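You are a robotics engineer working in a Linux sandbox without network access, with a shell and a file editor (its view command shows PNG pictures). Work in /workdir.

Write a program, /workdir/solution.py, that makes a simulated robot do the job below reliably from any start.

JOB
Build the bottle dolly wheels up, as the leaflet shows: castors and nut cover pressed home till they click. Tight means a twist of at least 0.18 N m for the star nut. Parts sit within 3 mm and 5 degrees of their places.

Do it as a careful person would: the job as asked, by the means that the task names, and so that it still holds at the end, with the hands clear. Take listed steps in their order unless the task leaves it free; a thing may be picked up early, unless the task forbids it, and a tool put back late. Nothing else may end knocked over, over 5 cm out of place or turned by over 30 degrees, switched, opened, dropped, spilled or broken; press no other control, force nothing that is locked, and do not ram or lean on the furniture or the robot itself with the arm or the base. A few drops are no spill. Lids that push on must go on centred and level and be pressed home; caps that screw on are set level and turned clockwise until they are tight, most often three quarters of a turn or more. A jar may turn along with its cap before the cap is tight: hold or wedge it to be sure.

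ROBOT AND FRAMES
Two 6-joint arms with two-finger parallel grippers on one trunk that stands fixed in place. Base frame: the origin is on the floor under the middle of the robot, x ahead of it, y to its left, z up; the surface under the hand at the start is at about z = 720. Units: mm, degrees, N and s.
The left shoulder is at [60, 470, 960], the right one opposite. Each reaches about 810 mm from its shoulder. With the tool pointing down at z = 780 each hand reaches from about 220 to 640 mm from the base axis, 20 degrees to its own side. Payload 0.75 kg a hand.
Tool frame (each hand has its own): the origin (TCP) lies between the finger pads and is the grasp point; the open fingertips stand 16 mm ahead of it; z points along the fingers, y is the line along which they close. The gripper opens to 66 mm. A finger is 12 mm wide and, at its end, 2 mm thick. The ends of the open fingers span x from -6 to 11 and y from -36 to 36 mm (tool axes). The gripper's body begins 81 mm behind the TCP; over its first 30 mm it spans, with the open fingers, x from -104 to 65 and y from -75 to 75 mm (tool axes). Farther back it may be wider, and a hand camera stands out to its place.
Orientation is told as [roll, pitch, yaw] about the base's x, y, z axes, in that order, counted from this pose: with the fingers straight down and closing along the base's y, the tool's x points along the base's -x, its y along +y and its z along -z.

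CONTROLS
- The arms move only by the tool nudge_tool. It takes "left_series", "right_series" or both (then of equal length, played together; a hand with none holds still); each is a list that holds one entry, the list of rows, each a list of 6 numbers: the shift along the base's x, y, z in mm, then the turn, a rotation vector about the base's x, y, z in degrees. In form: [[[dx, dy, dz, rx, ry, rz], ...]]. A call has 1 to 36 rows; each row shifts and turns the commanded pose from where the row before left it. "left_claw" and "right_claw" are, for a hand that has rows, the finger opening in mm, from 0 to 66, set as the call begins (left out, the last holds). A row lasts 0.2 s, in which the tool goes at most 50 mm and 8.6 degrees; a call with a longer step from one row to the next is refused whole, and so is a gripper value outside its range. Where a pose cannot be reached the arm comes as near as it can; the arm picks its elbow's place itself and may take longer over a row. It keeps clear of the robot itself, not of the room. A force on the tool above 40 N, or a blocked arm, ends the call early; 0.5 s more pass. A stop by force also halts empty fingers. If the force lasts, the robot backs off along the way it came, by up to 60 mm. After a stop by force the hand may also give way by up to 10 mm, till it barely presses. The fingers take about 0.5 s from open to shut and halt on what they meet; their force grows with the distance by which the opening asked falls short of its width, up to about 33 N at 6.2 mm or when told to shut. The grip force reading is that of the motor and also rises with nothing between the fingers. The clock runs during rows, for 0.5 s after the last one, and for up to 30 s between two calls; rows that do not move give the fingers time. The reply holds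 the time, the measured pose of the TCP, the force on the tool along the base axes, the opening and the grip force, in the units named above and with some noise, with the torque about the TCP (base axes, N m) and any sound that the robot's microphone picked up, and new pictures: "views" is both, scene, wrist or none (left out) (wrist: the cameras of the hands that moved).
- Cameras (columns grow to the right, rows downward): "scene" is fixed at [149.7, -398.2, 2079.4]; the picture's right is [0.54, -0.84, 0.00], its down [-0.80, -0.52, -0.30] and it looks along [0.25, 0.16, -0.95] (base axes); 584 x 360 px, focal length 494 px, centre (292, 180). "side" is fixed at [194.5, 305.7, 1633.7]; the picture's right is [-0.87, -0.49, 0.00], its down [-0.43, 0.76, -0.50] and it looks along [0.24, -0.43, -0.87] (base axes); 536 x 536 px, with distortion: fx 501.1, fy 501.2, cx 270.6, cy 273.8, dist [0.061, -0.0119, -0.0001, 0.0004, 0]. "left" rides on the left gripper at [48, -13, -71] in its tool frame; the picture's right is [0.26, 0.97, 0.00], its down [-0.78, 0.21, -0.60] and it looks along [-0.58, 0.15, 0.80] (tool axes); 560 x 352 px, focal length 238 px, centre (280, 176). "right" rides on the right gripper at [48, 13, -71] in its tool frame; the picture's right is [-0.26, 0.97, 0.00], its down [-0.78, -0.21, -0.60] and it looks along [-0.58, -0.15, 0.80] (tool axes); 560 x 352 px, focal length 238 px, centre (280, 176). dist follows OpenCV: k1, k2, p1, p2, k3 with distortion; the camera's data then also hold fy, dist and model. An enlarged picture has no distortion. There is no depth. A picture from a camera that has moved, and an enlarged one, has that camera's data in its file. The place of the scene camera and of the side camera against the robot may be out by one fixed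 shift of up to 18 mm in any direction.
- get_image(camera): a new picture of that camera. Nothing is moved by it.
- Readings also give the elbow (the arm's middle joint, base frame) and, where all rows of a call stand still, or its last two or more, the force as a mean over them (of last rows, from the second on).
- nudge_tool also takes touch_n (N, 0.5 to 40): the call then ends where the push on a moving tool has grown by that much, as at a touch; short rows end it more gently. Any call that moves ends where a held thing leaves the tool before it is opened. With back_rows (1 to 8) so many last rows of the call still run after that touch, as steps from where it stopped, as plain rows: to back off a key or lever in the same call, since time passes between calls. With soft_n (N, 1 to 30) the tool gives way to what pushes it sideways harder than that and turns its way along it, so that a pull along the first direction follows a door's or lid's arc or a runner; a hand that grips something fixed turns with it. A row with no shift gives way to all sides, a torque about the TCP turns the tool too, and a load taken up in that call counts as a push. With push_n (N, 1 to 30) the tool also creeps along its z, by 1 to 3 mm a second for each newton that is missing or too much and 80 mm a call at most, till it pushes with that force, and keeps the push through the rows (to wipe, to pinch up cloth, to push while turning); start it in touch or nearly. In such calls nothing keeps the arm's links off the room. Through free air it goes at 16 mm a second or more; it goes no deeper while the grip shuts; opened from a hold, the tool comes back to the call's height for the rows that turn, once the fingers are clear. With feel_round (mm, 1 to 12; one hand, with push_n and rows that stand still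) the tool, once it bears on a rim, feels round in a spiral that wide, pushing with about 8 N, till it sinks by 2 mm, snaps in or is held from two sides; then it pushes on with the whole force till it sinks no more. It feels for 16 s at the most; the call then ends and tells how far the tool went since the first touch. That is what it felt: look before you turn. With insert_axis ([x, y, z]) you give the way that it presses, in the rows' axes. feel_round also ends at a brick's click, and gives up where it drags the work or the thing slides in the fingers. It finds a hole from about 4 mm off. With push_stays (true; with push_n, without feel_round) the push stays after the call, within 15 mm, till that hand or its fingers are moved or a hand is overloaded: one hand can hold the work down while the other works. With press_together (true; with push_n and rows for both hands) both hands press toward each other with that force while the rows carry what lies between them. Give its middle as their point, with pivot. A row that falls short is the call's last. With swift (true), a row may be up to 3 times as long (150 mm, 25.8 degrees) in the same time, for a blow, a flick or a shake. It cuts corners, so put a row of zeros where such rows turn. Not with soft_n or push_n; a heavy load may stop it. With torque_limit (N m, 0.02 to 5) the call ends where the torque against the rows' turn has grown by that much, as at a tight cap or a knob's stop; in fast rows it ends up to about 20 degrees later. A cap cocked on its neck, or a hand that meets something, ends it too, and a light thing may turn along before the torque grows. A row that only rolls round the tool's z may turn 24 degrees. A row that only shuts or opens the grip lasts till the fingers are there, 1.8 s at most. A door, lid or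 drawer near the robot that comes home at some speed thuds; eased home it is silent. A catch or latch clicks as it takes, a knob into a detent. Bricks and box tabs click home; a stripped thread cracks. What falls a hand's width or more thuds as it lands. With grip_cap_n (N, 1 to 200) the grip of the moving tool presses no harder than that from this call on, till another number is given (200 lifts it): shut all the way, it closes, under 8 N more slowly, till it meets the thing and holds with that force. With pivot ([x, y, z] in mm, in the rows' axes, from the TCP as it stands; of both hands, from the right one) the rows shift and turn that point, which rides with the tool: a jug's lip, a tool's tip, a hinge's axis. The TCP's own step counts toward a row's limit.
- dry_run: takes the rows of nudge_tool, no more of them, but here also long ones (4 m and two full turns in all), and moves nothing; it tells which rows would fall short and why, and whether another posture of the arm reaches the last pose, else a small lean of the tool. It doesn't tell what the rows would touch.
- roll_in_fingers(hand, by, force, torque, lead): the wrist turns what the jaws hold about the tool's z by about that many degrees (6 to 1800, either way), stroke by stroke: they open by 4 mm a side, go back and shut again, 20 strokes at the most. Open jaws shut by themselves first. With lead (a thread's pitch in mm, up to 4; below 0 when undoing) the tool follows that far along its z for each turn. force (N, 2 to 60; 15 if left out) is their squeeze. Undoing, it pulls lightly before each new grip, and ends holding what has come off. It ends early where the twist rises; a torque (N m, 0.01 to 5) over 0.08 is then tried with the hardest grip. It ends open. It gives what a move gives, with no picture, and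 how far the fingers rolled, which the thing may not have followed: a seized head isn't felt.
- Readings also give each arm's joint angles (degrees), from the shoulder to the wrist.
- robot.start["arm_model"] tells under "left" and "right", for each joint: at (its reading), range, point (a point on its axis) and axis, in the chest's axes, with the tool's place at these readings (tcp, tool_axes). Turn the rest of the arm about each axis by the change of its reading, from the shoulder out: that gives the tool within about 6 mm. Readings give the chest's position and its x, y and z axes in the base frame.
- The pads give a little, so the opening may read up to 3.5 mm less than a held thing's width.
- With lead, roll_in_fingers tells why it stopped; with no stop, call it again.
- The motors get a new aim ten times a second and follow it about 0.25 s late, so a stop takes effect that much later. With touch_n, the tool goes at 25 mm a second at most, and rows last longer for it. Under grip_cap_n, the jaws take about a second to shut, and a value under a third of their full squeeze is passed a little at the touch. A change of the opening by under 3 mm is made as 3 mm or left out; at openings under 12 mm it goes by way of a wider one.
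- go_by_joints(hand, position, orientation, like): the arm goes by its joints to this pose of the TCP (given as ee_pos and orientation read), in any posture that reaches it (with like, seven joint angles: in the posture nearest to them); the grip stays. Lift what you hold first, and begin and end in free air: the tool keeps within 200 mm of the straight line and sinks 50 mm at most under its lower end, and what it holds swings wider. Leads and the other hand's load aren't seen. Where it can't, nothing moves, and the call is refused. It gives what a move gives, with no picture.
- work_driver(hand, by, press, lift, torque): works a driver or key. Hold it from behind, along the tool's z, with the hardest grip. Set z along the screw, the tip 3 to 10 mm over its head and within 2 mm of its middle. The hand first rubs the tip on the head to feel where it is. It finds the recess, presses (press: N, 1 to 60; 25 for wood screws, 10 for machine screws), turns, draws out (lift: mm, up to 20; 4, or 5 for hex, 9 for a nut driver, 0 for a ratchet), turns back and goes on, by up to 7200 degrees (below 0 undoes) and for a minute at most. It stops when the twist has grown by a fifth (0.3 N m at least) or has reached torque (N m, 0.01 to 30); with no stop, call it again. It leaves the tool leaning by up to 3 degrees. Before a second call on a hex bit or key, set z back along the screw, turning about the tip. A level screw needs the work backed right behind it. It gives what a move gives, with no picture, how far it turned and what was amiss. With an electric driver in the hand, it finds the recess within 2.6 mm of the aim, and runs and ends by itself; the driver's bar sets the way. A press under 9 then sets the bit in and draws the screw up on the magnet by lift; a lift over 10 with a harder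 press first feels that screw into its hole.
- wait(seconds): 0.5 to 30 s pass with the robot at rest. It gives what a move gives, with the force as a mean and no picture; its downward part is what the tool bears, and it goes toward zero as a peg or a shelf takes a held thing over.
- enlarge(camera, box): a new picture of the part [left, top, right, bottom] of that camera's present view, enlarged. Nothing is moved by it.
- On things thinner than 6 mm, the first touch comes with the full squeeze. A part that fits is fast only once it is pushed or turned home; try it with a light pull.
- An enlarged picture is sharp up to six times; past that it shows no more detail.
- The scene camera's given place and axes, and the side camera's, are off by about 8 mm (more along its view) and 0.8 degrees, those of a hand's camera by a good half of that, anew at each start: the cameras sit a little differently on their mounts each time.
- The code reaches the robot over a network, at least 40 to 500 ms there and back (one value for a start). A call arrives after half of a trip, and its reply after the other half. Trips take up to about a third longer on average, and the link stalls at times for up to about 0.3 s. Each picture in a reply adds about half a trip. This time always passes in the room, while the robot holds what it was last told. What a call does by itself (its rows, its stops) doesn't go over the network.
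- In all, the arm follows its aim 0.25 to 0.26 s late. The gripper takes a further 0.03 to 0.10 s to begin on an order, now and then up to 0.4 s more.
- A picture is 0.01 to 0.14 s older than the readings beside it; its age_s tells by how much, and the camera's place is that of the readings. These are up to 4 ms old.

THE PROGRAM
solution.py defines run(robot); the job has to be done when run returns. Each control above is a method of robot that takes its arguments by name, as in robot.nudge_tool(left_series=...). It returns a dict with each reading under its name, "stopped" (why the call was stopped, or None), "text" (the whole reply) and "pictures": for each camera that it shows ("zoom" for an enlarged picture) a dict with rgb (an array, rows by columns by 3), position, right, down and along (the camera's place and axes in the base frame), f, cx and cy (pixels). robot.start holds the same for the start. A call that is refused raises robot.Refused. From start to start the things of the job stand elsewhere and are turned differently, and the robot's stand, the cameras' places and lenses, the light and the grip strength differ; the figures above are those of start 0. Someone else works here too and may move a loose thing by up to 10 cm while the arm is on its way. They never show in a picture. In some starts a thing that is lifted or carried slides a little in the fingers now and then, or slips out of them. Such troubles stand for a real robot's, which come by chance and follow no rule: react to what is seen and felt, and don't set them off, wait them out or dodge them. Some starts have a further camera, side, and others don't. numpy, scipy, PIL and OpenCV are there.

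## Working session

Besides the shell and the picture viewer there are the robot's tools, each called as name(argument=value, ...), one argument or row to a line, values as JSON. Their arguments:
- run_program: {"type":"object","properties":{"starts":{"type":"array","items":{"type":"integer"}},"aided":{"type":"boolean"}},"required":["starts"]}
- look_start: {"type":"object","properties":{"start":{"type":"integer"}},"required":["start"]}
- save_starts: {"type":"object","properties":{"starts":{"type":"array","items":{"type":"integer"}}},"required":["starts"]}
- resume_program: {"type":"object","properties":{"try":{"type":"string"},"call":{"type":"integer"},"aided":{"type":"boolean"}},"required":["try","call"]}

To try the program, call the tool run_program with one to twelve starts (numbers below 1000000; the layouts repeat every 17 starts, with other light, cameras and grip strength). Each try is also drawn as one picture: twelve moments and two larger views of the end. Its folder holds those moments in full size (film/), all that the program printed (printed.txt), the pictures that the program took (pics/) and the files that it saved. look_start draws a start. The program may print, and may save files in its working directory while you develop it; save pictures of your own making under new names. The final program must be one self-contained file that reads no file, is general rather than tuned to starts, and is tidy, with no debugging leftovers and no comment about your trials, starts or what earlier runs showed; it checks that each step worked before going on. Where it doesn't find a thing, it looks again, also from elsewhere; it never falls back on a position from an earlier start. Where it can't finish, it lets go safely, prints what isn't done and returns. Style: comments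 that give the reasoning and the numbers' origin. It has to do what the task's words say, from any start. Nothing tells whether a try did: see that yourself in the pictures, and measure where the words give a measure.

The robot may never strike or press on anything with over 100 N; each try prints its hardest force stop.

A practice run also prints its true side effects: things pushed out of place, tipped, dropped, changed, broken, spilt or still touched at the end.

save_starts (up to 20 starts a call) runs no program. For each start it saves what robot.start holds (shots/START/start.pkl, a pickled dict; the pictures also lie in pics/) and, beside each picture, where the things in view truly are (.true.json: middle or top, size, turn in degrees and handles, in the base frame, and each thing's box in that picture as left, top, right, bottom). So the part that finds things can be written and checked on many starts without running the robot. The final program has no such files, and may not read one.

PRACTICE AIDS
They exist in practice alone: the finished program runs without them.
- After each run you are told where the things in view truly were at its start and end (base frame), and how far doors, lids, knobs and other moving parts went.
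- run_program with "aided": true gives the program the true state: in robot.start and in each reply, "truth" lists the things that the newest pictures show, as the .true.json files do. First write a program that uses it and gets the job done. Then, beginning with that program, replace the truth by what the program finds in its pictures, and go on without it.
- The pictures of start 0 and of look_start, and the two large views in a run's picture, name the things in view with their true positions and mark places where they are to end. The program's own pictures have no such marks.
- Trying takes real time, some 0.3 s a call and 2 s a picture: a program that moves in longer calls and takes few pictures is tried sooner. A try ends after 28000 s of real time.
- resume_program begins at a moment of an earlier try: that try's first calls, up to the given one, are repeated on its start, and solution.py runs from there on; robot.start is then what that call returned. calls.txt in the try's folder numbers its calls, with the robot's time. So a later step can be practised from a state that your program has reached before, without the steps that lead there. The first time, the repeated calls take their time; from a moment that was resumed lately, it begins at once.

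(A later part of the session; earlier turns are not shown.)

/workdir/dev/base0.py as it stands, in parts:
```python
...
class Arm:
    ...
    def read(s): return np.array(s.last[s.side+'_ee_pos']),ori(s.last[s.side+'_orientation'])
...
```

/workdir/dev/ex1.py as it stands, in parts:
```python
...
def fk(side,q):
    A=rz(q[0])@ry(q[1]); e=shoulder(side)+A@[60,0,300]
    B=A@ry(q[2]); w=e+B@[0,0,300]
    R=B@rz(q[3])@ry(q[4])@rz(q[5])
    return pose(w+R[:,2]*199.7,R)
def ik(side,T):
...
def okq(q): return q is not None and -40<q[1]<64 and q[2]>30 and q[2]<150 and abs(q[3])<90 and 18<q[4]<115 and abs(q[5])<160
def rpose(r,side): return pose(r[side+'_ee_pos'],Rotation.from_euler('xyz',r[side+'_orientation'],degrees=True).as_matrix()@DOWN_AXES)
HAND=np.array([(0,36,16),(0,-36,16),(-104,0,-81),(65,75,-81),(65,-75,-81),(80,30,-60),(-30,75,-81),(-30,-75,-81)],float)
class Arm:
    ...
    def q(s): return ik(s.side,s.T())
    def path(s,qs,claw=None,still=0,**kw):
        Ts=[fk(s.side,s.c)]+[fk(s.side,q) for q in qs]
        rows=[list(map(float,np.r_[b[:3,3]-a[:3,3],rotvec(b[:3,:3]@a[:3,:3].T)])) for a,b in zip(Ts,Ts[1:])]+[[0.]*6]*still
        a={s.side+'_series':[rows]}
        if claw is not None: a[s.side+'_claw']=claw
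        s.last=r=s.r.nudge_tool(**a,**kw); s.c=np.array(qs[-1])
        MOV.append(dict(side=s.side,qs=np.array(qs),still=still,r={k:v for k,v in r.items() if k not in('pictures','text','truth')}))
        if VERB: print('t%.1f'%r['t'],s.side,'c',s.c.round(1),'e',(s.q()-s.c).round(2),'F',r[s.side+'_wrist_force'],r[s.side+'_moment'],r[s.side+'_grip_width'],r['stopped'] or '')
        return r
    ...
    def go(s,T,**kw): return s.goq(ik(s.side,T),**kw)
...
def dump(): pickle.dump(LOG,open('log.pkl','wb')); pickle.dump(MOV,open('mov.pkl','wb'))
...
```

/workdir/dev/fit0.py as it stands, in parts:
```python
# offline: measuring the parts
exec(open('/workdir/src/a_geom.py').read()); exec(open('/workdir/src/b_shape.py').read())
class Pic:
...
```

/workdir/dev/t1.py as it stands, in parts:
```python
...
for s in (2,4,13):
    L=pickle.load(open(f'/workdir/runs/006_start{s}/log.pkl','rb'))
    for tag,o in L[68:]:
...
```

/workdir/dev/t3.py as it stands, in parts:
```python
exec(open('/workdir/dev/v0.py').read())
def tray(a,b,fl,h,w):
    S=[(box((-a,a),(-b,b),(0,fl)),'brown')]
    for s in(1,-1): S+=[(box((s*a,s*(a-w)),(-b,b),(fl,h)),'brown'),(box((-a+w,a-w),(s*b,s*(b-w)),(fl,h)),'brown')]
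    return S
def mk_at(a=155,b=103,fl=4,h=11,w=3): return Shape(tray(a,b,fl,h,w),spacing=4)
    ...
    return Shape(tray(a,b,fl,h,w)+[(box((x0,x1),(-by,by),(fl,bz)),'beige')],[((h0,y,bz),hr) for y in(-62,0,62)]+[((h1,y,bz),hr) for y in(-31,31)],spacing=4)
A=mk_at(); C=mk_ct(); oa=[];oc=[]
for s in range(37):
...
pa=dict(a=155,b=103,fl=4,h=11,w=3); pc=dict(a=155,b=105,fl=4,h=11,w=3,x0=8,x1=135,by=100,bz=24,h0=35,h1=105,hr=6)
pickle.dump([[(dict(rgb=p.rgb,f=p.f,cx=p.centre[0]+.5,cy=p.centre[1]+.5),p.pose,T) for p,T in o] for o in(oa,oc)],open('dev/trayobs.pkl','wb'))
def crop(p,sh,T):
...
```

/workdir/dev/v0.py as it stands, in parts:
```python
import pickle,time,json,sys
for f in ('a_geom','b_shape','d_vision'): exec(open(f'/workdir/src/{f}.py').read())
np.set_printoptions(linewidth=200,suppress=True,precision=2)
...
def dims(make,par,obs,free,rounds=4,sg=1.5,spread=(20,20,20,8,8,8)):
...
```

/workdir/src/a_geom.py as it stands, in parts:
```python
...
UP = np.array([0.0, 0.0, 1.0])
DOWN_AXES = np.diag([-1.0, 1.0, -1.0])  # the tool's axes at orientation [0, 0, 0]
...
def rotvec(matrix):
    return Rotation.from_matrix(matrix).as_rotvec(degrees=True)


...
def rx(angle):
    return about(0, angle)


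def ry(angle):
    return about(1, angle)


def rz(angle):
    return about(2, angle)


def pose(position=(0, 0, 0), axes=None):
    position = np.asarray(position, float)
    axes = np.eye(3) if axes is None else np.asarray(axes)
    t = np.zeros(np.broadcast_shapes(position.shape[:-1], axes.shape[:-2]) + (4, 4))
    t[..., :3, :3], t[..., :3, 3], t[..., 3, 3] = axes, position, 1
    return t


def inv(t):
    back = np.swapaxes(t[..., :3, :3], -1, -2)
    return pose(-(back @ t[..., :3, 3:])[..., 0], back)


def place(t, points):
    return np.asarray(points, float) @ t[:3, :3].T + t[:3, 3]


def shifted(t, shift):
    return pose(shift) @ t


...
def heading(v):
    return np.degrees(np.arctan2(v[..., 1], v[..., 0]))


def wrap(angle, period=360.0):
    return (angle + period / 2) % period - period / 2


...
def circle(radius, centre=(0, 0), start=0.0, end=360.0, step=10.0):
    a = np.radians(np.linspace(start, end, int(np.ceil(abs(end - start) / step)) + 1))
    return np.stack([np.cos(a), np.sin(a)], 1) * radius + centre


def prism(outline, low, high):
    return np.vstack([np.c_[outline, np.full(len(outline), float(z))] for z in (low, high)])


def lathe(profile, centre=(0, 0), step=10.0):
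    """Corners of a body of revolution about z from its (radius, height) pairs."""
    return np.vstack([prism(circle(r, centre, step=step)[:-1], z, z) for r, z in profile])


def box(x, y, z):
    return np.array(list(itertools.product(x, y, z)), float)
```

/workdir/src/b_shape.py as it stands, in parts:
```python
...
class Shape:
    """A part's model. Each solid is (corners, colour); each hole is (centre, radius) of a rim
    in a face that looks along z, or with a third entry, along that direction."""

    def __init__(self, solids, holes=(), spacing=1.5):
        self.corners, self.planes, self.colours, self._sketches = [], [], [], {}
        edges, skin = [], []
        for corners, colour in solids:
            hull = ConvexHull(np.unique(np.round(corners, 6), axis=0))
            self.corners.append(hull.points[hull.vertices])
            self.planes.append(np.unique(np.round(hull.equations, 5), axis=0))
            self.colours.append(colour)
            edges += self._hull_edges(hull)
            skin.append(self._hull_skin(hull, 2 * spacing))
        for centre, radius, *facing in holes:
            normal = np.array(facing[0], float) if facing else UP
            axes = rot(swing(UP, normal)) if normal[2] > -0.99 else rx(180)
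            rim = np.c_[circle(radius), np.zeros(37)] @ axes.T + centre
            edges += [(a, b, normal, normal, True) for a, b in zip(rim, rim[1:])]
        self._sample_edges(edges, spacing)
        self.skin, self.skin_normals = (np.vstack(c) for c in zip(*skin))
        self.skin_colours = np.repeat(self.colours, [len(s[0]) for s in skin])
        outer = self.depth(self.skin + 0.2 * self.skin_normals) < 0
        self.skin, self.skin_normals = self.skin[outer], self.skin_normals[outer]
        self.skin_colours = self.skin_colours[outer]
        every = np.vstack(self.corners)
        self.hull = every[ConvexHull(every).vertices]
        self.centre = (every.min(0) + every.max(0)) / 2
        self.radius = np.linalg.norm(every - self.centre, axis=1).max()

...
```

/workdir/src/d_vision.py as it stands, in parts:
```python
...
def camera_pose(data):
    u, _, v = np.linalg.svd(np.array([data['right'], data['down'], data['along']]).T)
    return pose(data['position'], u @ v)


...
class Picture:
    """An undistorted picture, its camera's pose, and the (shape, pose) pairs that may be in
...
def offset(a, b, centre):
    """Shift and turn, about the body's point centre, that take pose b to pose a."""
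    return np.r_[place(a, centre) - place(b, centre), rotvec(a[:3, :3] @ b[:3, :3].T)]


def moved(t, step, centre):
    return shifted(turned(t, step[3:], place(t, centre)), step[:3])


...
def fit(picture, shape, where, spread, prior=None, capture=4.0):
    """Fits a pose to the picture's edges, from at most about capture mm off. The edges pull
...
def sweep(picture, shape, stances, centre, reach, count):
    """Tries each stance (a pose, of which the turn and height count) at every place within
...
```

View /workdir/view/a.png

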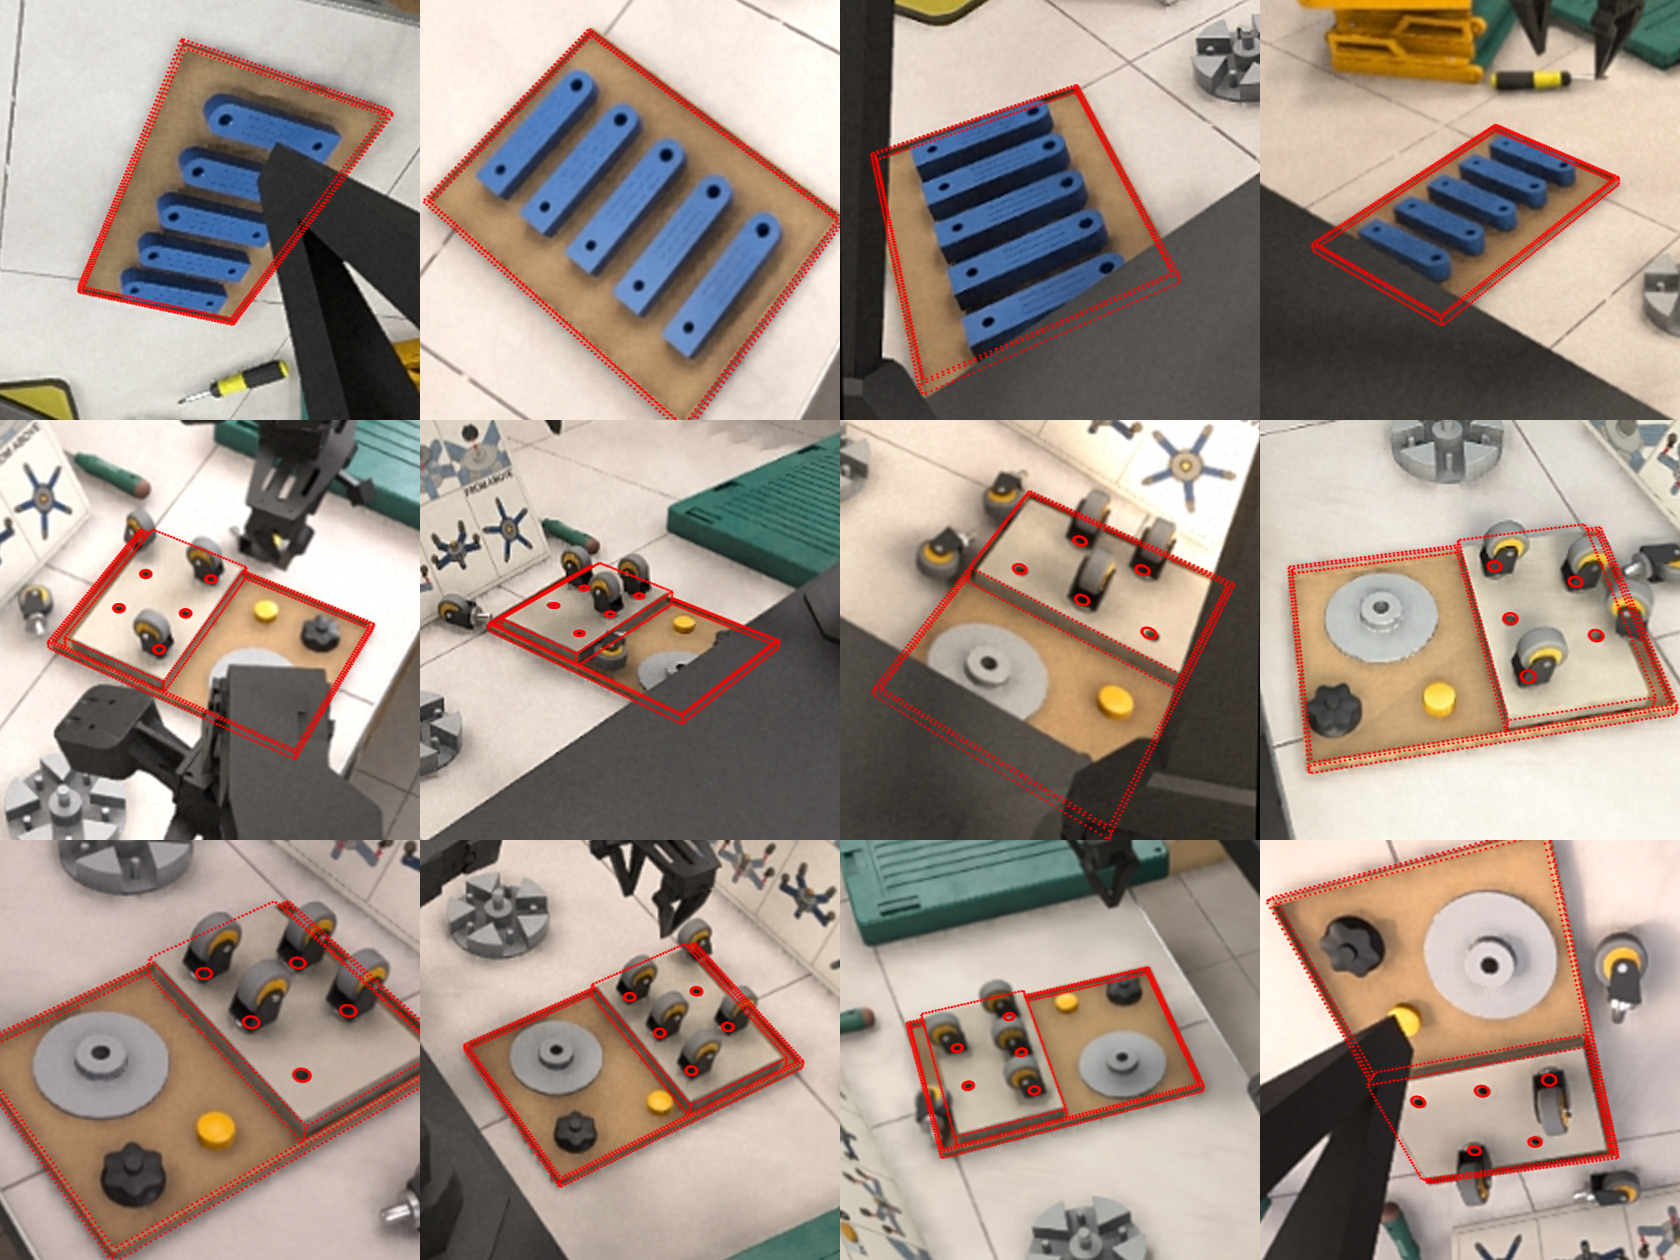

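```bash
cd /workdir; cat > dev/t4.py <<'E'
src=open('/workdir/dev/t3.py').read(); exec(src[:src.index('A=mk_at()')])
oa,oc=[[[Picture(d,c),T] for d,c,T in o] for o in pickle.load(open('dev/trayobs.pkl','rb'))]
pc=dict(a=155,b=105,fl=4,h=11,w=3,x0=8,x1=135,by=100,bz=24,h0=35,h1=105,hr=6)
pc=dims(mk_ct,pc,oc,['a','b','h','w','x0','x1','by','bz','h0','h1','hr'],rounds=8)
def mk_at2(a=155,b=103,fl=4,h=11,w=3,dy=0):
    out=np.vstack([circle(15,(49,0),-90,90),[(-64,15),(-64,-15)]])
    return Shape(tray(a,b,fl,h,w)+[(place(pose([56*k,dy,2],rz(-90)@ry(-2.7)),prism(out,5,27)),'blue') for k in range(-2,3)],spacing=4)
pa=dims(mk_at2,dict(a=155,b=103,fl=4,h=11,w=3,dy=0),oa[:30],['a','b','h','w','dy'],rounds=8)
E
python dev/t4.py 2>&1 | cut -c1-400
```

```text
score [0.67 0.54 0.48 0.67 0.71 0.72 0.74 0.82 0.76 0.65 0.79 0.75 0.8  0.69 0.83 0.83 0.74 0.75 0.69 0.67 0.73 0.78 0.73 0.71 0.8  0.74 0.69 0.73 0.8  0.77 0.8  0.72]
{'a': (155.85, 0.18), 'b': (103.11, 0.11), 'h': (10.56, 0.05), 'w': (-0.16, 0.03), 'x0': (9.41, 0.06), 'x1': (134.4, 0.17), 'by': (97.32, 0.11), 'bz': (23.98, 0.07), 'h0': (34.66, 0.08), 'h1': (106.48, 0.15), 'hr': (5.98, 0.04)}
score [0.77 0.83 0.5  0.68 0.77 0.79 0.76 0.79 0.76 0.58 0.68 0.81 0.68 0.67 0.72 0.59 0.82 0.63 0.72 0.62 0.66 0.71 0.7  0.65 0.74 0.61 0.76 0.73 0.6  0.85]
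{'a': (155.11, 0.04), 'b': (104.64, 0.05), 'h': (5.68, 0.05), 'w': (-0.16, 0.03), 'dy': (-2.28, 0.05)}
```

```bash
cd /workdir
python - <<'E'
exec(open('src/a_geom.py').read()); exec(open('dev/ex1.py').read())
np.set_printoptions(linewidth=200,suppress=True,precision=2)
import glob
for s in (0,1,5,9,20,33):
    st=pickle.load(open(f'shots/{s}/start.pkl','rb')); m=st['arm_model']['right']
    print(st['chest position'],st['chest axes'][0],[j['point'] for j in m['joints']][:2] if 'joints' in m else str(m)[:300], {c:(round(p['f']),p.get('dist') is not None,p['rgb'].shape) for c,p in st['pictures'].items()})
def jac(side,q):
    T=fk(side,q); J=[]
    for j in range(6):
        T2=fk(side,q+np.eye(6)[j]*1e-3); J.append(np.r_[(T2[:3,3]-T[:3,3])/1000/np.radians(1e-3),rotvec(T2[:3,:3]@T[:3,:3].T)/1e-3])
    return np.array(J).T
M=pickle.load(open('runs/008_start7/mov.pkl','rb'))
for side in('right','left'):
    D=[];prev=None
    for m in M:
        if m['side']!=side: continue
        u=m['qs'][-1]
        if m['still']==5 and prev is not None:
            T=rpose(m['r'],side); q=ik(side,T); tau=jac(side,q).T@np.r_[m['r'][side+'_wrist_force'],m['r'][side+'_moment']]
            h=np.array([np.cos(np.radians(q[0])),np.sin(np.radians(q[0])),0]); b,c=np.radians(q[1:3])
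            J=jac(side,q); zt=-J[2]  # lever of the TCP about each joint
            D.append(np.r_[q-u,np.sign(u-prev),tau,np.sin(b+.197),np.sin(b+c),zt,u-prev])
        prev=u
    D=np.array(D); print(side,len(D))
    for j in range(6):
        ok=abs(D[:,26+j])>2
        X=np.c_[D[:,6+j],D[:,20+j]] if j!=1 else np.c_[D[:,6+j],D[:,20+j],D[:,18]]
        if j in(0,5): X=D[:,6+j:7+j]
        X=np.c_[X,np.ones(len(X))]
        k=np.linalg.lstsq(X[ok],D[ok,j],rcond=None)[0]; k2=np.linalg.lstsq(X[ok],D[ok,12+j],rcond=None)[0]
        print(j,k,'rms %.2f'%(X@k-D[:,j])[ok].std(),'tau',k2,'%.2f'%(X@k2-D[:,12+j])[ok].std(),'kp',k2[0]/np.radians(k[0]))
E
```

```text
[-0.2, 0.0, 960.0] [1.0, -0.0002, 0.0] {'at': [22.09, 4.28, 0.0, 97.67, 0.14, 79.21, 21.91], 'range': [[-175.0, 175.0], [-104.0, 70.0], [0.0, 0.0], [2.0, 178.0], [-175.0, 175.0], [-105.0, 126.0], [-175.0, 175.0]], 'point': [[60.0, -470.0, -48.1], [60.0, -470.0, 0.0], [60.0, -470.0, 0.0], [135.8, -439.2, 294.7], [317.1, -365.7, 253.3], [4 {'scene': (494, False, (360, 584, 3)), 'right': (238, False, (352, 560, 3)), 'left': (238, False, (352, 560, 3)), 'side': (501, True, (536, 536, 3))}
[0.0, 0.1, 959.8] [1.0, 0.0, 0.0] {'at': [13.41, 13.08, 0.0, 87.2, -0.11, 81.0, 13.18], 'range': [[-175.0, 175.0], [-104.0, 70.0], [0.0, 0.0], [2.0, 178.0], [-175.0, 175.0], [-105.0, 126.0], [-175.0, 175.0]], 'point': [[60.0, -470.0, -48.0], [60.0, -470.0, 0.0], [60.0, -470.0, 0.0], [182.5, -440.8, 278.7], [373.9, -395.2, 243.1], [4 {'scene': (351, False, (360, 584, 3)), 'right': (238, False, (352, 560, 3)), 'left': (238, False, (352, 560, 3)), 'side': (477, True, (536, 536, 3))}
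[0.1, -0.0, 960.0] [1.0, -0.0002, 0.0] {'at': [38.38, -1.89, 0.0, 93.73, 0.03, 89.19, 38.28], 'range': [[-175.0, 175.0], [-104.0, 70.0], [0.0, 0.0], [2.0, 178.0], [-175.0, 175.0], [-105.0, 126.0], [-175.0, 175.0]], 'point': [[60.0, -470.0, -48.1], [60.0, -470.0, 0.0], [60.0, -470.0, 0.0], [98.9, -439.2, 301.8], [255.6, -315.1, 295.4], [3 {'scene': (327, False, (360, 584, 3)), 'right': (238, False, (352, 560, 3)), 'left': (238, False, (352, 560, 3)), 'side': (473, True, (536, 536, 3))}
[-0.2, 0.1, 959.9] [1.0, -0.0002, 0.0] {'at': [16.76, 8.32, 0.0, 98.66, 0.04, 74.16, 16.6], 'range': [[-175.0, 175.0], [-104.0, 70.0], [0.0, 0.0], [2.0, 178.0], [-175.0, 175.0], [-105.0, 126.0], [-175.0, 175.0]], 'point': [[60.0, -470.0, -48.0], [60.0, -470.0, 0.0], [60.0, -470.0, 0.0], [158.0, -440.5, 288.2], [341.1, -385.4, 229.8], [43 {'scene': (358, False, (360, 584, 3)), 'right': (238, False, (352, 560, 3)), 'left': (238, False, (352, 560, 3)), 'side': (483, True, (536, 536, 3))}
[-0.0, 0.1, 960.1] [1.0, -0.0002, 0.0] {'at': [31.52, -2.59, 0.0, 102.97, 0.01, 80.71, 31.24], 'range': [[-175.0, 175.0], [-104.0, 70.0], [0.0, 0.0], [2.0, 178.0], [-175.0, 175.0], [-105.0, 126.0], [-175.0, 175.0]], 'point': [[60.0, -470.0, -48.0], [60.0, -470.0, 0.0], [60.0, -470.0, 0.0], [99.2, -446.0, 302.4], [266.9, -343.1, 266.4], [ {'scene': (471, False, (360, 584, 3)), 'right': (238, False, (352, 560, 3)), 'left': (238, False, (352, 560, 3)), 'side': (573, True, (536, 536, 3))}
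[0.0, -0.0, 960.1] [1.0, -0.0002, 0.0] {'at': [-58.27, 3.22, 0.0, 101.19, -0.16, 77.11, -58.13], 'range': [[-175.0, 175.0], [-104.0, 70.0], [0.0, 0.0], [2.0, 178.0], [-175.0, 175.0], [-105.0, 126.0], [-175.0, 175.0]], 'point': [[60.0, -470.0, -48.0], [60.0, -470.0, 0.0], [60.0, -470.0, 0.0], [100.1, -534.9, 296.2], [202.0, -699.7, 246.4] {'scene': (494, False, (360, 584, 3)), 'right': (238, False, (352, 560, 3)), 'left': (238, False, (352, 560, 3)), 'side': (641, True, (536, 536, 3))}
right 29
0 [-0.23 -0.  ] rms 0.17 tau [-0.08  0.05] 0.37 kp 19.736596462005892
1 [-0.61  0.22  0.94  0.3 ] rms 0.14 tau [ 0.01  3.83 -0.72 -0.93] 0.36 kp -1.2550921390771803
2 [-0.46  1.18  0.37] rms 0.15 tau [-1.48  2.33 -0.38] 0.39 kp 183.16364261803866
3 [-0.14  1.68 -0.04] rms 0.23 tau [ 0.02  0.29 -0.05] 0.15 kp -6.433327670598771
4 [-0.12  0.7  -0.19] rms 0.16 tau [0.75 5.37 0.11] 0.83 kp -354.4829610139984
5 [-0.28 -0.03] rms 0.25 tau [-0.04 -0.  ] 0.02 kp 7.284556091622777
left 29
0 [-0.21 -0.04] rms 0.14 tau [-0.1 -0.1] 0.34 kp 26.72924970905002
1 [-0.71  0.91  1.   -0.25] rms 0.25 tau [ 0.11  3.77 -0.96 -0.63] 0.35 kp -8.985297347623032
2 [-0.42 -0.63  0.83] rms 0.38 tau [-1.34 -4.07  0.95] 0.44 kp 181.7325360230491
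3 [-0.13  1.31 -0.04] rms 0.14 tau [0.03 0.29 0.01] 0.12 kp -12.929906062277942
4 [-0.08  2.77 -0.04] rms 0.32 tau [ 0.97 11.31  0.48] 0.68 kp -653.2371761899602
5 [-0.33 -0.01] rms 0.18 tau [-0.04 -0.01] 0.02 kp 7.655693282916583
```

```bash
cd /workdir; cat > src/c_parts.py <<'E'


# ---------------------------------------------------------------------------------------------
# The parts, with dimensions measured from close pictures. Each has its origin at the bottom, on
# its axis, and z up as it sits in the finished dolly.
# ---------------------------------------------------------------------------------------------

TABLE = 720.0  # as the task gives it; the hub's sightings refine it
TRAY_FLOOR = 4.0
ARM_RADIUS, SOCKET_X, DOLLY_RADIUS = 88.4, 49.0, 152.4
DECK = 27.0  # the height of the hub's boss and of the mounted arms
STEM = 18.0


def hub_solids():
    rim, half_slot = 62.0, 15.7
    solids = [lathe([(rim, 0), (rim, 5.2)], step=6), lathe([(16.9, 5.2), (16.9, 26.8)]),
              lathe([(6.5, 26.8), (6.5, 51)], step=15)]
    corner = np.degrees(np.arcsin(half_slot / rim))
    wedge = np.vstack([circle(rim, start=corner, end=72 - corner, step=6),
                       circle(half_slot / np.sin(np.radians(36)), start=36, end=36)])
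    for k in range(5):
        solids += [prism(wedge, 5.2, 26.6) @ rz(72 * k).T,
                   lathe([(3.95, 5.2), (3.95, 24.6)], (42.2, 0), step=20) @ rz(72 * k).T]
    return [(s, 'grey') for s in solids], []


def arm_solids():
    outline = np.vstack([circle(15, (SOCKET_X, 0), -90, 90), [(-64, 15), (-64, -15)]])
    return ([(prism(outline, 5.2, DECK), 'blue'), (lathe([(15, 0), (15, 5.2)], (SOCKET_X, 0)), 'blue')],
            [((-46.2, 0, DECK), 4.4, UP), ((SOCKET_X, 0, DECK), 5.5, UP)])


def plate_solids():
    return ([(lathe([(52, 0), (52, 4)], step=6), 'grey'), (lathe([(18.7, 4), (18.7, 15)]), 'grey')],
            [((0, 0, 15), 7.2, UP)])


def nut_solids():
    point = np.array([(0, 0), (14.9, 8.6), (22.3, 2), (22.3, -2), (14.9, -8.6)])
    solids = [lathe([(23, 0), (23, 2)]), lathe([(6.5, 14.5), (6.5, 21)], step=15)]
    solids += [prism(point, 2, 14.5) @ rz(60 * k).T for k in range(6)]
    return [(s, 'dark') for s in solids], []


def cover_solids():
    return [(lathe([(14, 0), (14, 10.5)]), 'yellow')], []


def castor_solids():
    """The wheel trails towards +x and its axle lies along y."""
    ear = np.vstack([circle(10.6, (7.7, 49), 0, 180, 15), [(-12.4, 24), (13, 24)]])
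    tread = [(16.8 + 3.2 * np.cos(a), side * (5.9 + 3.2 * np.sin(a)))
             for a in np.radians([0, 22, 45, 68, 90]) for side in (1, -1)]
    sideways = [(prism(ear, 11.1, 13.9), 'dark'), (prism(ear, -11.1, -13.9), 'dark'),
                (lathe(tread, (9.9, 52)), 'tyre'), (lathe([(13.4, -9.4), (13.4, 9.4)], (9.9, 52)), 'yellow')]
    solids = [(corners @ rx(90).T, paint) for corners, paint in sideways]
    solids += [(lathe([(4.4, 0), (5.4, 1.5), (5.4, STEM)], step=20), 'steel'),
               (lathe([(12.9, STEM), (12.9, 24)], step=15), 'steel'),
               (box((-12.4, 13), (-11.1, 11.1), (24, 27)), 'dark')]
    return solids, [((9.9, side * 13.9, 52), 3, (0, side, 0)) for side in (1, -1)]


def tray_solids():
    solids = [box((-155.5, 155.5), (-103.5, 103.5), (0, TRAY_FLOOR))]
    for side in (1, -1):
        solids += [box((side * 155.5, side * 153.5), (-103.5, 103.5), (TRAY_FLOOR, 11)),
                   box((-153.5, 153.5), (side * 103.5, side * 101.5), (TRAY_FLOOR, 11))]
    return [(s, 'brown') for s in solids], []


def rack_solids():
    """The tray that also holds the block with the castors' holes."""
    holes = [(34.7, -62), (34.7, 0), (34.7, 62), (106.5, -31), (106.5, 31)]
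    return (tray_solids()[0] + [(box((9.4, 134.4), (-97.3, 97.3), (TRAY_FLOOR, 24)), 'wood')],
            [((x, y, 24), 6, UP) for x, y in holes])


class Kind:
    """A kind of thing: its model, how often it repeats in a turn about z (0: it is round), and
    the turns in which it may lie, the usual ones first and then those after a fall."""

    def __init__(self, name, model, spacing, repeats, usual, fallen=()):
        self.name, self.model, self.repeats = name, model, repeats
        self.shape = Shape(*model, spacing=spacing)
        self.usual, self.fallen = list(usual), list(fallen)

    def resting(self, turns, floor):
        return [pose([0, 0, floor - (self.shape.hull @ r[2]).min()], r) for r in turns]

    def nearest_twin(self, where, like):
        """Of the poses that look the same as this one, the one nearest to another."""
        turn = heading((where[:3, :3].T @ like[:3, :3])[:, 0])
        return where @ pose(axes=rz(turn - wrap(turn, 360 / self.repeats) if self.repeats else turn))


def yawed(step, leans=(np.eye(3),), span=360):
    return [rz(a) @ lean for a in np.arange(0, span, step) for lean in leans]


HUB = Kind('hub', hub_solids(), 1.5, 5, yawed(8, span=72))
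ARM = Kind('arm', arm_solids(), 1.5, 1, yawed(6), yawed(6, [rx(90), rx(-90), rx(180)]))
PLATE = Kind('clamp plate', plate_solids(), 1.5, 0, [np.eye(3)], [rx(180)] + yawed(30, [rx(162), rx(10)]))
NUT = Kind('star nut', nut_solids(), 1.0, 6, yawed(12, span=60), yawed(30, [rx(158), rx(90)]))
COVER = Kind('nut cover', cover_solids(), 1.0, 0, [np.eye(3)], yawed(20, [rx(90)], 180))
CASTOR = Kind('castor', castor_solids(), 1.0, 1,
              yawed(15) + yawed(15, [ry(t) @ rz(r) for t in (70, 90, 110) for r in range(0, 360, 30)]))
TRAY = Kind('arm tray', tray_solids(), 4.0, 2, yawed(4, span=180))
RACK = Kind('castor tray', rack_solids(), 4.0, 1, yawed(4))


def assembly(members):
    """One shape from (kind, pose) pairs."""
    solids = [(place(at, corners), paint) for kind, at in members for corners, paint in kind.model[0]]
    holes = [(place(at, centre), radius, at[:3, :3] @ normal)
             for kind, at in members for centre, radius, normal in kind.model[1]]
    return Shape(solids, holes, spacing=2.0)


# The gripper in its tool frame, from the task's figures and from pictures of it. A finger is a
# wedge whose inner face, at y = 0, leans outward behind the pad.
FINGER_CORNERS = np.vstack([box((-6, 6), (0, 2), (16,)), box((-11, 12), (0, 9), (-2,)),
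                            box((-22, 25), (3, 24), (-40,)), box((-28, 33), (4, 27), (-52, -66)),
                            box((-24, 28), (4, 27), (-80,))])
FINGERS = [Shape([(FINGER_CORNERS * [1, side, 1], 'dark')], spacing=2.5) for side in (1, -1)]
PALM = Shape([(box((-37, 37), (-79, 79), (-108, -78)), 'dark'),    # the fingers' rail
              (box((-40, 40), (-32, 32), (-235, -108)), 'dark'),   # the wrist
              (box((-113, -40), (-29, 29), (-153, -106)), 'dark'),  # the bracket behind
              (box((37, 69), (-26, 26), (-97, -70)), 'dark')],     # the camera
             spacing=6.0)
FOREARM = Shape([(box((-40, 40), (-40, 40), (-330, 30)), 'dark')], spacing=10.0)
E
python - <<'E'
s=open('/workdir/src/b_shape.py').read()
s=s.replace('''each hole is (centre, radius) of a rim
    in a face that looks along z, or with a third entry, along that direction."""''','''each hole is the
    (centre, radius, normal) of a round rim in one of its faces."""''')
s=s.replace('''        for centre, radius, *facing in holes:
            normal = np.array(facing[0], float) if facing else UP
''','''        for centre, radius, normal in holes:
            normal = np.array(normal, float)
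''')
open('/workdir/src/b_shape.py','w').write(s)
s=open('/workdir/dev/v0.py').read().replace("('a_geom','b_shape','d_vision')","('a_geom','b_shape','c_parts','d_vision','e_hand')")
open('/workdir/dev/v0.py','w').write(s)
E
cat > src/e_hand.py <<'E'


# ---------------------------------------------------------------------------------------------
# The arms. Link lengths and joint ranges are those of robot.start["arm_model"].
# ---------------------------------------------------------------------------------------------

SHOULDERS = {'left': np.array([60.0, 470.0, 960.0]), 'right': np.array([60.0, -470.0, 960.0])}
UPPER_ARM, FOREARM_LENGTH, HAND_LENGTH = np.array([60.0, 0.0, 300.0]), 300.0, 199.7
# The ranges less a margin, which also keeps the elbow and the wrist from standing straight.
LOWEST, HIGHEST = np.array([-120, -45, 26, -150, 14, -171]), np.array([120, 67, 150, 150, 120, 171])
# How far each joint trails its aim because of friction, as measured in free air.
PLAY = np.array([0.22, 0.6, 0.45, 0.14, 0.12, 0.3])


class Setback(Exception):
    """A step did not work; it may be worth another attempt."""


class Dropped(Setback):
    """The hand no longer has what it held."""


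def forearm(side, q):
    """The forearm's pose, with its origin at the wrist."""
    upper = rz(q[..., 0]) @ ry(q[..., 1])
    lower = upper @ ry(q[..., 2])
    return pose(SHOULDERS[side] + upper @ UPPER_ARM + lower[..., 2] * FOREARM_LENGTH, lower)


def forward(side, q):
    wrist = pose(axes=rz(q[..., 3]) @ ry(q[..., 4]) @ rz(q[..., 5]))
    return forearm(side, q) @ wrist @ pose([0, 0, HAND_LENGTH])


def inverse(side, t):
    """The joint angles, elbow up and wrist bent down, for tool poses. Where a pose is too far,
    the elbow comes out straight, which is outside its range."""
    w = t[..., :3, 3] - t[..., :3, 2] * HAND_LENGTH - SHOULDERS[side]
    upper, kink = np.linalg.norm(UPPER_ARM), np.arctan2(UPPER_ARM[0], UPPER_ARM[2])
    cosine = (np.sum(w * w, -1) - upper ** 2 - FOREARM_LENGTH ** 2) / (2 * upper * FOREARM_LENGTH)
    bend = np.arccos(np.clip(cosine, -1, 1))
    pitch = (np.arctan2(np.hypot(w[..., 0], w[..., 1]), w[..., 2])
             - np.arctan2(FOREARM_LENGTH * np.sin(bend), upper + FOREARM_LENGTH * np.cos(bend)))
    a, b, c = heading(w), np.degrees(pitch - kink), np.degrees(bend + kink)
    m = np.swapaxes(rz(a) @ ry(b + c), -1, -2) @ t[..., :3, :3]
    return np.stack([a, b, c, heading(m[..., 2]), np.degrees(np.arccos(np.clip(m[..., 2, 2], -1, 1))),
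                     heading(m[..., 2, :] * [-1, 1, 1])], -1)


def sag(q):
    """How far its own weight bends the shoulder and the elbow, as measured in free air."""
    upper, lower = np.sin(np.radians([q[1] + 11, q[1] + q[2]]))
    return np.array([0, 0.9 * upper + 0.42 * lower, 0.47 * lower, 0, 0, 0])


def strain(q):
    """A cost for postures near the ends of the joints' ranges; infinite beyond them."""
    room = np.minimum(q - LOWEST, HIGHEST - q) / [10, 8, 16, 30, 20, 12]
    return np.where((room > 0).all(-1), np.sum(np.clip(1 - room, 0, 1) ** 2, -1), np.inf)


class Hand:
    """One arm. q is what its joints read; the true angles are q + offsets. aim is the posture
    that its motors were last given, from which the next rows are counted."""

    def __init__(self, robot, side):
        self.robot, self.side = robot, side
        self.offsets = np.zeros(6)
        self.load = None  # the thing in the fingers
        self.take(robot.start)
        self.aim, self.opening = self.q - sag(self.q), self.width
        self.lens = robot.start['pictures'][side]
        self.given_mount = inv(forward(side, self.q)) @ camera_pose(self.lens)
        self.mount = self.given_mount

    def take(self, reply):
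        """Takes over the readings of a reply."""
        axes = Rotation.from_euler('xyz', reply[self.side + '_orientation'], degrees=True).as_matrix()
        self.q = inverse(self.side, pose(reply[self.side + '_ee_pos'], axes @ DOWN_AXES))
        self.width = reply[self.side + '_grip_width']
        self.force = np.array(reply[self.side + '_wrist_force'])
        self.moment = np.array(reply[self.side + '_moment'])
        self.stopped, self.text = reply.get('stopped'), reply.get('text', '')

    @property
    def tool(self):
        return self.tool_at(self.q)

    def tool_at(self, q):
        return forward(self.side, q + self.offsets)

    def joints(self, tool):
        return inverse(self.side, tool) - self.offsets

    def strain(self, tool):
        true = inverse(self.side, tool)
        return np.maximum(strain(true - self.offsets), np.where(true[..., 2] > 22, 0, np.inf))

    def play(self, aims, rest=0, opening=None, **options):
        """Sends the motors through these aims, then holds still for some rows. Returns whether
        all rows ran."""
        poses = forward(self.side, np.array([self.aim, *aims]))
        rows = [np.round(offset(b, a, np.zeros(3)), 4).tolist() for a, b in zip(poses, poses[1:])]
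        rows += [[0.0] * 6] * rest
        if opening is not None:
            self.opening = options[self.side + '_claw'] = float(np.clip(opening, 0, 66))
        for first in range(0, len(rows), 36):
            self.take(self.robot.nudge_tool(**{self.side + '_series': [rows[first:first + 36]]}, **options))
            if self.stopped:
                self.aim = self.q - sag(self.q)
                return False
        self.aim = np.array([self.aim, *aims])[-1]
        return True

    def in_rows(self, aims, pace):
        """These aims with as many more between them as keep the rows within pace mm, and within
        the 8.6 degrees that a row may turn."""
        rows = [self.aim]
        for aim in aims:
            last = rows[-1]
            for count in itertools.count(1):
                part = np.linspace(last, aim, count + 1)
                poses = forward(self.side, part)
                turns = Rotation.from_matrix(poses[1:, :3, :3] @ np.swapaxes(poses[:-1, :3, :3], 1, 2))
                if (np.linalg.norm(np.diff(poses[:, :3, 3], axis=0), axis=1).max() <= pace
                        and np.degrees(turns.magnitude().max()) <= min(8.4, 2 + pace / 3)):
                    break
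            rows += list(part[1:])
        return rows[1:]

    def follow(self, path, pace=45.0, rest=0, opening=None):
        """Goes through these postures in free air, aiming off by each joint's sag and play."""
        aims, last, lead = [], self.q, np.clip((self.aim + sag(self.q) - self.q) / PLAY, -1, 1)
        for q in path:
            lead = np.clip(lead + (q - last) / 0.15, -1, 1)
            aims.append(q - sag(q) + lead * PLAY)
            last = q
        self.check(self.play(self.in_rows(aims, pace), rest, opening))
        # In free air the true aim is within the play of the reading; this keeps the count honest.
        self.aim = np.clip(self.aim, *(self.q - sag(self.q) + side * 1.3 * PLAY for side in (-1, 1)))

    def check(self, completed):
        if self.load and self.width < self.load.girth - 6:
            raise Dropped(f'the {self.load.kind.name} left the fingers')
        if not completed:
            raise Setback(f'the {self.side} hand was stopped: {self.stopped}')

    def straight(self, tool, step=25.0):
        """The postures along a straight line from here to a pose."""
        change = offset(tool, self.tool, np.zeros(3))
        count = int(max(np.linalg.norm(change[:3]) / step, np.linalg.norm(change[3:]) / 7)) + 1
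        return [self.joints(moved(self.tool, change * k / count, np.zeros(3))) for k in range(1, count + 1)]

    def shift(self, *steps, pace=8.0, rest=1, **options):
        """Shifts the aim without turning it. Against something, each mm gives about a newton."""
        poses, at = [], forward(self.side, self.aim)
        for step in steps:
            count = int(np.linalg.norm(step) / pace) + 1
            poses += [shifted(at, np.multiply(step, k / count)) for k in range(1, count + 1)]
            at = poses[-1]
        return self.play(inverse(self.side, np.array(poses)), rest, **options)

    def relax(self):
        """Aims at where the hand is, so that it neither pushes nor jumps when it lets go."""
        self.play(self.in_rows([self.q - sag(self.q)], 8.0), 1)

    def settle(self, tool, point=(0, 0, 0), within=0.4):
        """Brings a point of the tool to where it is in this pose. Friction lets the joints stop
        some mm off, but always equally far when they come from the same side. So the hand comes
        in from above, inward and one side, and does so again with the miss added to its aim.
        Turns are commanded in steps of over half a degree, so only large ones are corrected."""
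        goal = self.joints(tool)
        lead = np.array([1, 1, -1, 0, -1, 0]) * PLAY
        aim = forward(self.side, goal - sag(goal) + lead)
        back = forearm(self.side, goal - 3 * lead)[:3, 3] - forearm(self.side, goal)[:3, 3]
        back[2] = max(back[2], 3.0)
        for attempt in range(5):
            start, half, end = inverse(self.side, np.array([shifted(aim, back * k) for k in (1, 0.3, 0)]))
            self.check(self.play([*self.in_rows([start], 20.0), start, half, end], 2))
            miss = offset(tool, self.tool, point)
            skew = attempt < 2 and np.linalg.norm(miss[3:]) > 0.9
            if not skew and np.linalg.norm(miss[:3] * [1, 1, 0.4]) < within * (1 + attempt / 4):
                break
            aim = moved(aim, miss * [1, 1, 1, skew, skew, skew], point)

    def grip(self, opening, **options):
        self.play([], 1, opening, **options)

    def fingers(self, tool=None, opening=None):
        tool, opening = self.tool if tool is None else tool, self.width if opening is None else opening
        return [(finger, tool @ pose([0, side * opening / 2, 0])) for finger, side in zip(FINGERS, (1, -1))]

    def body(self, q):
        return [(PALM, self.tool_at(q)), (FOREARM, forearm(self.side, q + self.offsets))]

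    def picture(self, points=None, blockers=()):
        """A picture from this hand's camera, enlarged about these points."""
        data = enlarged(self.robot, self.side, self.lens, self.tool @ self.mount, points, self.take)
        read = inverse(self.side, camera_pose(data) @ inv(self.given_mount))
        tool = self.tool_at(read)
        picture = Picture(data, tool @ self.mount, self.fingers(tool) + list(blockers))
        picture.tool, picture.read = tool, read
        return picture


def enlarged(robot, name, lens, camera, points, listener=None):
    """The part of a camera's view that holds these points, or all of it. Enlarged pictures are
    free of distortion and stay sharp up to six times."""
    size = np.array(lens['rgb'].shape[1::-1], float)
    middle, half = size / 2, size / 2
    if points is not None:
        v = place(inv(camera), points)
        pixels = np.clip(v[:, :2] / np.maximum(v[:, 2:], 5) * lens['f'] + [lens['cx'], lens['cy']], 0, size)
        half = size / 2 * np.clip(np.max(np.ptp(pixels, axis=0) / size), 1 / 6, 1)
        middle = np.clip((pixels.min(0) + pixels.max(0)) / 2, half, size - half)
    reply = robot.enlarge(camera=name, box=np.r_[middle - half, middle + half].round(1).tolist())
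    if listener:
        listener(reply)
    return reply['pictures']['zoom']
E
python - <<'E'
import time; t=time.time()
exec(open('/workdir/dev/v0.py').read()); print(time.time()-t,[len(s.skin) for s in FINGERS+[PALM,FOREARM]],[len(s.points) for s in FINGERS+[PALM,FOREARM]])
L=pickle.load(open('runs/006_start2/log.pkl','rb')); o=L[3][1]; print({k:v for k,v in o['pic'].items() if k!='rgb'}); print(o['T']@o['mount'])
for tag,o in L[:5]:
    print(offset(camera_pose(o['pic']),o['T']@o['mount'],np.zeros(3)))
st=pickle.load(open('shots/2/start.pkl','rb')); print({k:v for k,v in st['pictures']['left'].items() if k!='rgb'})
E
```

```text
0.6688535213470459 [514, 514, 668, 321] [564, 564, 544, 208]
{'position': array([482.7, -39.5, 950.5]), 'right': array([ 0.81, -0.51, -0.31]), 'down': array([-0.34, -0.82,  0.47]), 'along': array([-0.49, -0.28, -0.83]), 'f': 351.8, 'cx': 272.8, 'cy': 259.9, 'age_s': 0.04}
[[  0.81  -0.34  -0.49 481.45]
 [ -0.51  -0.81  -0.28 -37.44]
 [ -0.3    0.47  -0.83 951.2 ]
 [  0.     0.     0.     1.  ]]
[ 1.11 -0.9   0.5   0.09  0.15 -0.04]
[-1.4  -1.04 -0.1   0.1  -0.14 -0.06]
[-0.74 -2.54  0.28  0.26 -0.01 -0.04]
[ 1.25 -2.06 -0.7   0.13  0.15 -0.03]
[-1.5  -1.73 -0.52  0.17 -0.1  -0.05]
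{'position': array([ 297.7,   60. , 1088.4]), 'right': array([-0.25,  0.97,  0.02]), 'down': array([0.79, 0.19, 0.59]), 'along': array([ 0.57,  0.17, -0.81]), 'f': 238.2, 'cx': 280.0, 'cy': 176.0, 'age_s': 0.039}
```

```bash
cd /workdir; cat > dev/t5.py <<'E'
exec(open('/workdir/dev/v0.py').read())
from scipy.optimize import least_squares
import os
if not os.path.exists('dev/hubobs2.pkl'):
  out={}
  for s in (2,4,13):
    L=pickle.load(open(f'runs/006_start{s}/log.pkl','rb')); obs=[]
    for tag,o in L[:68]:
        cam=camera_pose(o['pic']); read=inverse(o['side'],cam@inv(o['mount'])); tool=forward(o['side'],read)
        pic=Picture(o['pic'],cam,[(f,tool@pose([0,sd*33,0])) for f,sd in zip(FINGERS,(1,-1))]); t=time.time()
        F=sum([sweep(pic,HUB.shape,HUB.resting(HUB.usual,720+dz),o['pt'],45,1)[:2] for dz in(-28,-14,0,14,28)],[]); F.sort(key=lambda f:-f[0]); t1=time.time()-t
        r=max([fit(pic,HUB.shape,T,(30,30,30,8,8,8),capture=6) for _,T in F[:3]],key=lambda r:r.score)
        print(s,o['side'],'%.1f %.1f  %.2f %.2f %.2f seen %.2f'%(t1,time.time()-t-t1,F[0][0],r.edges,r.colour,r.seen),np.sqrt(np.diag(np.linalg.inv(r.information))),r.pose[:3,3]) if len(obs)%8==0 or r.edges<0.6 else 0
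        obs.append(dict(side=o['side'],read=read,M=inv(cam)@r.pose,info=r.information,mount=o['mount'],e=r.edges,pt=o['pt']))
    out[s]=obs
  pickle.dump(out,open('dev/hubobs2.pkl','wb')); print(repr(o['pic']['right'].tolist()))
E
python dev/t5.py
```

```text
2 right 0.1 0.1  0.71 0.84 0.83 seen 1.00 [0.12 0.12 0.3  0.17 0.17 0.09] [396.78 -31.31 715.24]
2 right 0.1 0.1  0.70 0.75 0.83 seen 1.00 [0.08 0.18 0.23 0.16 0.16 0.11] [422.42 -19.83 738.93]
2 right 0.1 0.1  0.67 0.78 0.86 seen 1.00 [0.17 0.42 0.38 0.16 0.15 0.12] [431.11 -21.37 748.08]
2 right 0.1 0.1  0.72 0.78 0.91 seen 1.00 [0.13 0.2  0.25 0.16 0.15 0.11] [418.99 -30.24 735.67]
2 right 0.1 0.1  0.69 0.78 0.85 seen 1.00 [0.13 0.21 0.26 0.16 0.15 0.11] [418.61 -29.48 735.59]
2 left 0.1 0.1  0.67 0.81 0.67 seen 1.00 [0.07 0.21 0.31 0.16 0.18 0.1 ] [412.68 -39.37 721.97]
2 left 0.1 0.1  0.69 0.78 0.76 seen 1.00 [0.07 0.12 0.28 0.2  0.21 0.09] [420.01 -39.57 722.18]
2 left 0.1 0.1  0.69 0.80 0.72 seen 1.00 [0.15 0.06 0.26 0.18 0.16 0.1 ] [408.12 -43.95 715.71]
2 left 0.1 0.1  0.71 0.80 0.80 seen 1.00 [0.15 0.06 0.26 0.18 0.17 0.1 ] [408.16 -43.76 715.13]
4 right 0.1 0.1  0.71 0.77 0.86 seen 1.00 [0.06 0.35 0.43 0.16 0.18 0.11] [415.77 -13.54 718.93]
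4 right 0.1 0.1  0.71 0.82 0.80 seen 1.00 [0.15 0.11 0.33 0.18 0.19 0.1 ] [415.99 -23.73 716.34]
4 right 0.1 0.1  0.77 0.80 0.92 seen 1.00 [0.07 0.57 0.31 0.13 0.13 0.13] [422.11  -7.58 725.5 ]
4 right 0.2 0.1  0.69 0.76 0.83 seen 1.00 [0.09 0.06 0.22 0.2  0.18 0.08] [420.85 -21.3  719.72]
4 right 0.2 0.1  0.70 0.77 0.83 seen 1.00 [0.09 0.06 0.22 0.2  0.18 0.08] [420.18 -21.82 718.95]
4 left 0.1 0.1  0.69 0.78 0.73 seen 1.00 [0.07 0.43 0.3  0.15 0.14 0.11] [436.86 -25.92 727.39]
4 left 0.1 0.1  0.72 0.81 0.80 seen 1.00 [0.09 0.19 0.49 0.21 0.22 0.1 ] [414.1  -31.36 715.97]
4 left 0.1 0.1  0.73 0.82 0.79 seen 1.00 [0.16 0.57 0.32 0.13 0.13 0.12] [443.18 -20.81 727.68]
4 left 0.1 0.1  0.74 0.82 0.79 seen 1.00 [0.16 0.57 0.33 0.13 0.13 0.13] [443.07 -21.33 727.66]
13 right 0.1 0.1  0.73 0.86 0.73 seen 1.00 [0.13 0.12 0.29 0.17 0.17 0.09] [425.21 -44.25 712.7 ]
13 right 0.1 0.1  0.64 0.83 0.76 seen 1.00 [0.06 0.23 0.35 0.18 0.18 0.1 ] [433.44 -38.74 726.73]
13 right 0.1 0.1  0.74 0.85 0.82 seen 1.00 [0.15 0.4  0.39 0.15 0.15 0.11] [438.85 -41.13 728.56]
13 right 0.1 0.1  0.70 0.85 0.76 seen 1.00 [0.12 0.2  0.26 0.16 0.15 0.1 ] [433.01 -46.91 722.04]
13 right 0.1 0.1  0.71 0.85 0.82 seen 1.00 [0.12 0.2  0.27 0.16 0.15 0.1 ] [432.71 -46.7  722.31]
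13 left 0.1 0.1  0.74 0.79 0.92 seen 0.99 [0.06 0.37 0.3  0.13 0.14 0.11] [419.68 -41.68 701.3 ]
13 left 0.1 0.1  0.75 0.79 0.90 seen 1.00 [0.12 0.42 0.31 0.13 0.12 0.11] [419.23 -45.55 702.19]
13 left 0.1 0.1  0.73 0.80 0.79 seen 1.00 [0.35 0.18 0.22 0.12 0.13 0.12] [421.31 -73.13 721.98]
13 left 0.1 0.1  0.73 0.78 0.80 seen 1.00 [0.36 0.18 0.22 0.12 0.13 0.12] [421.62 -72.89 722.3 ]
[0.0645, 0.9087, -0.4122]
```

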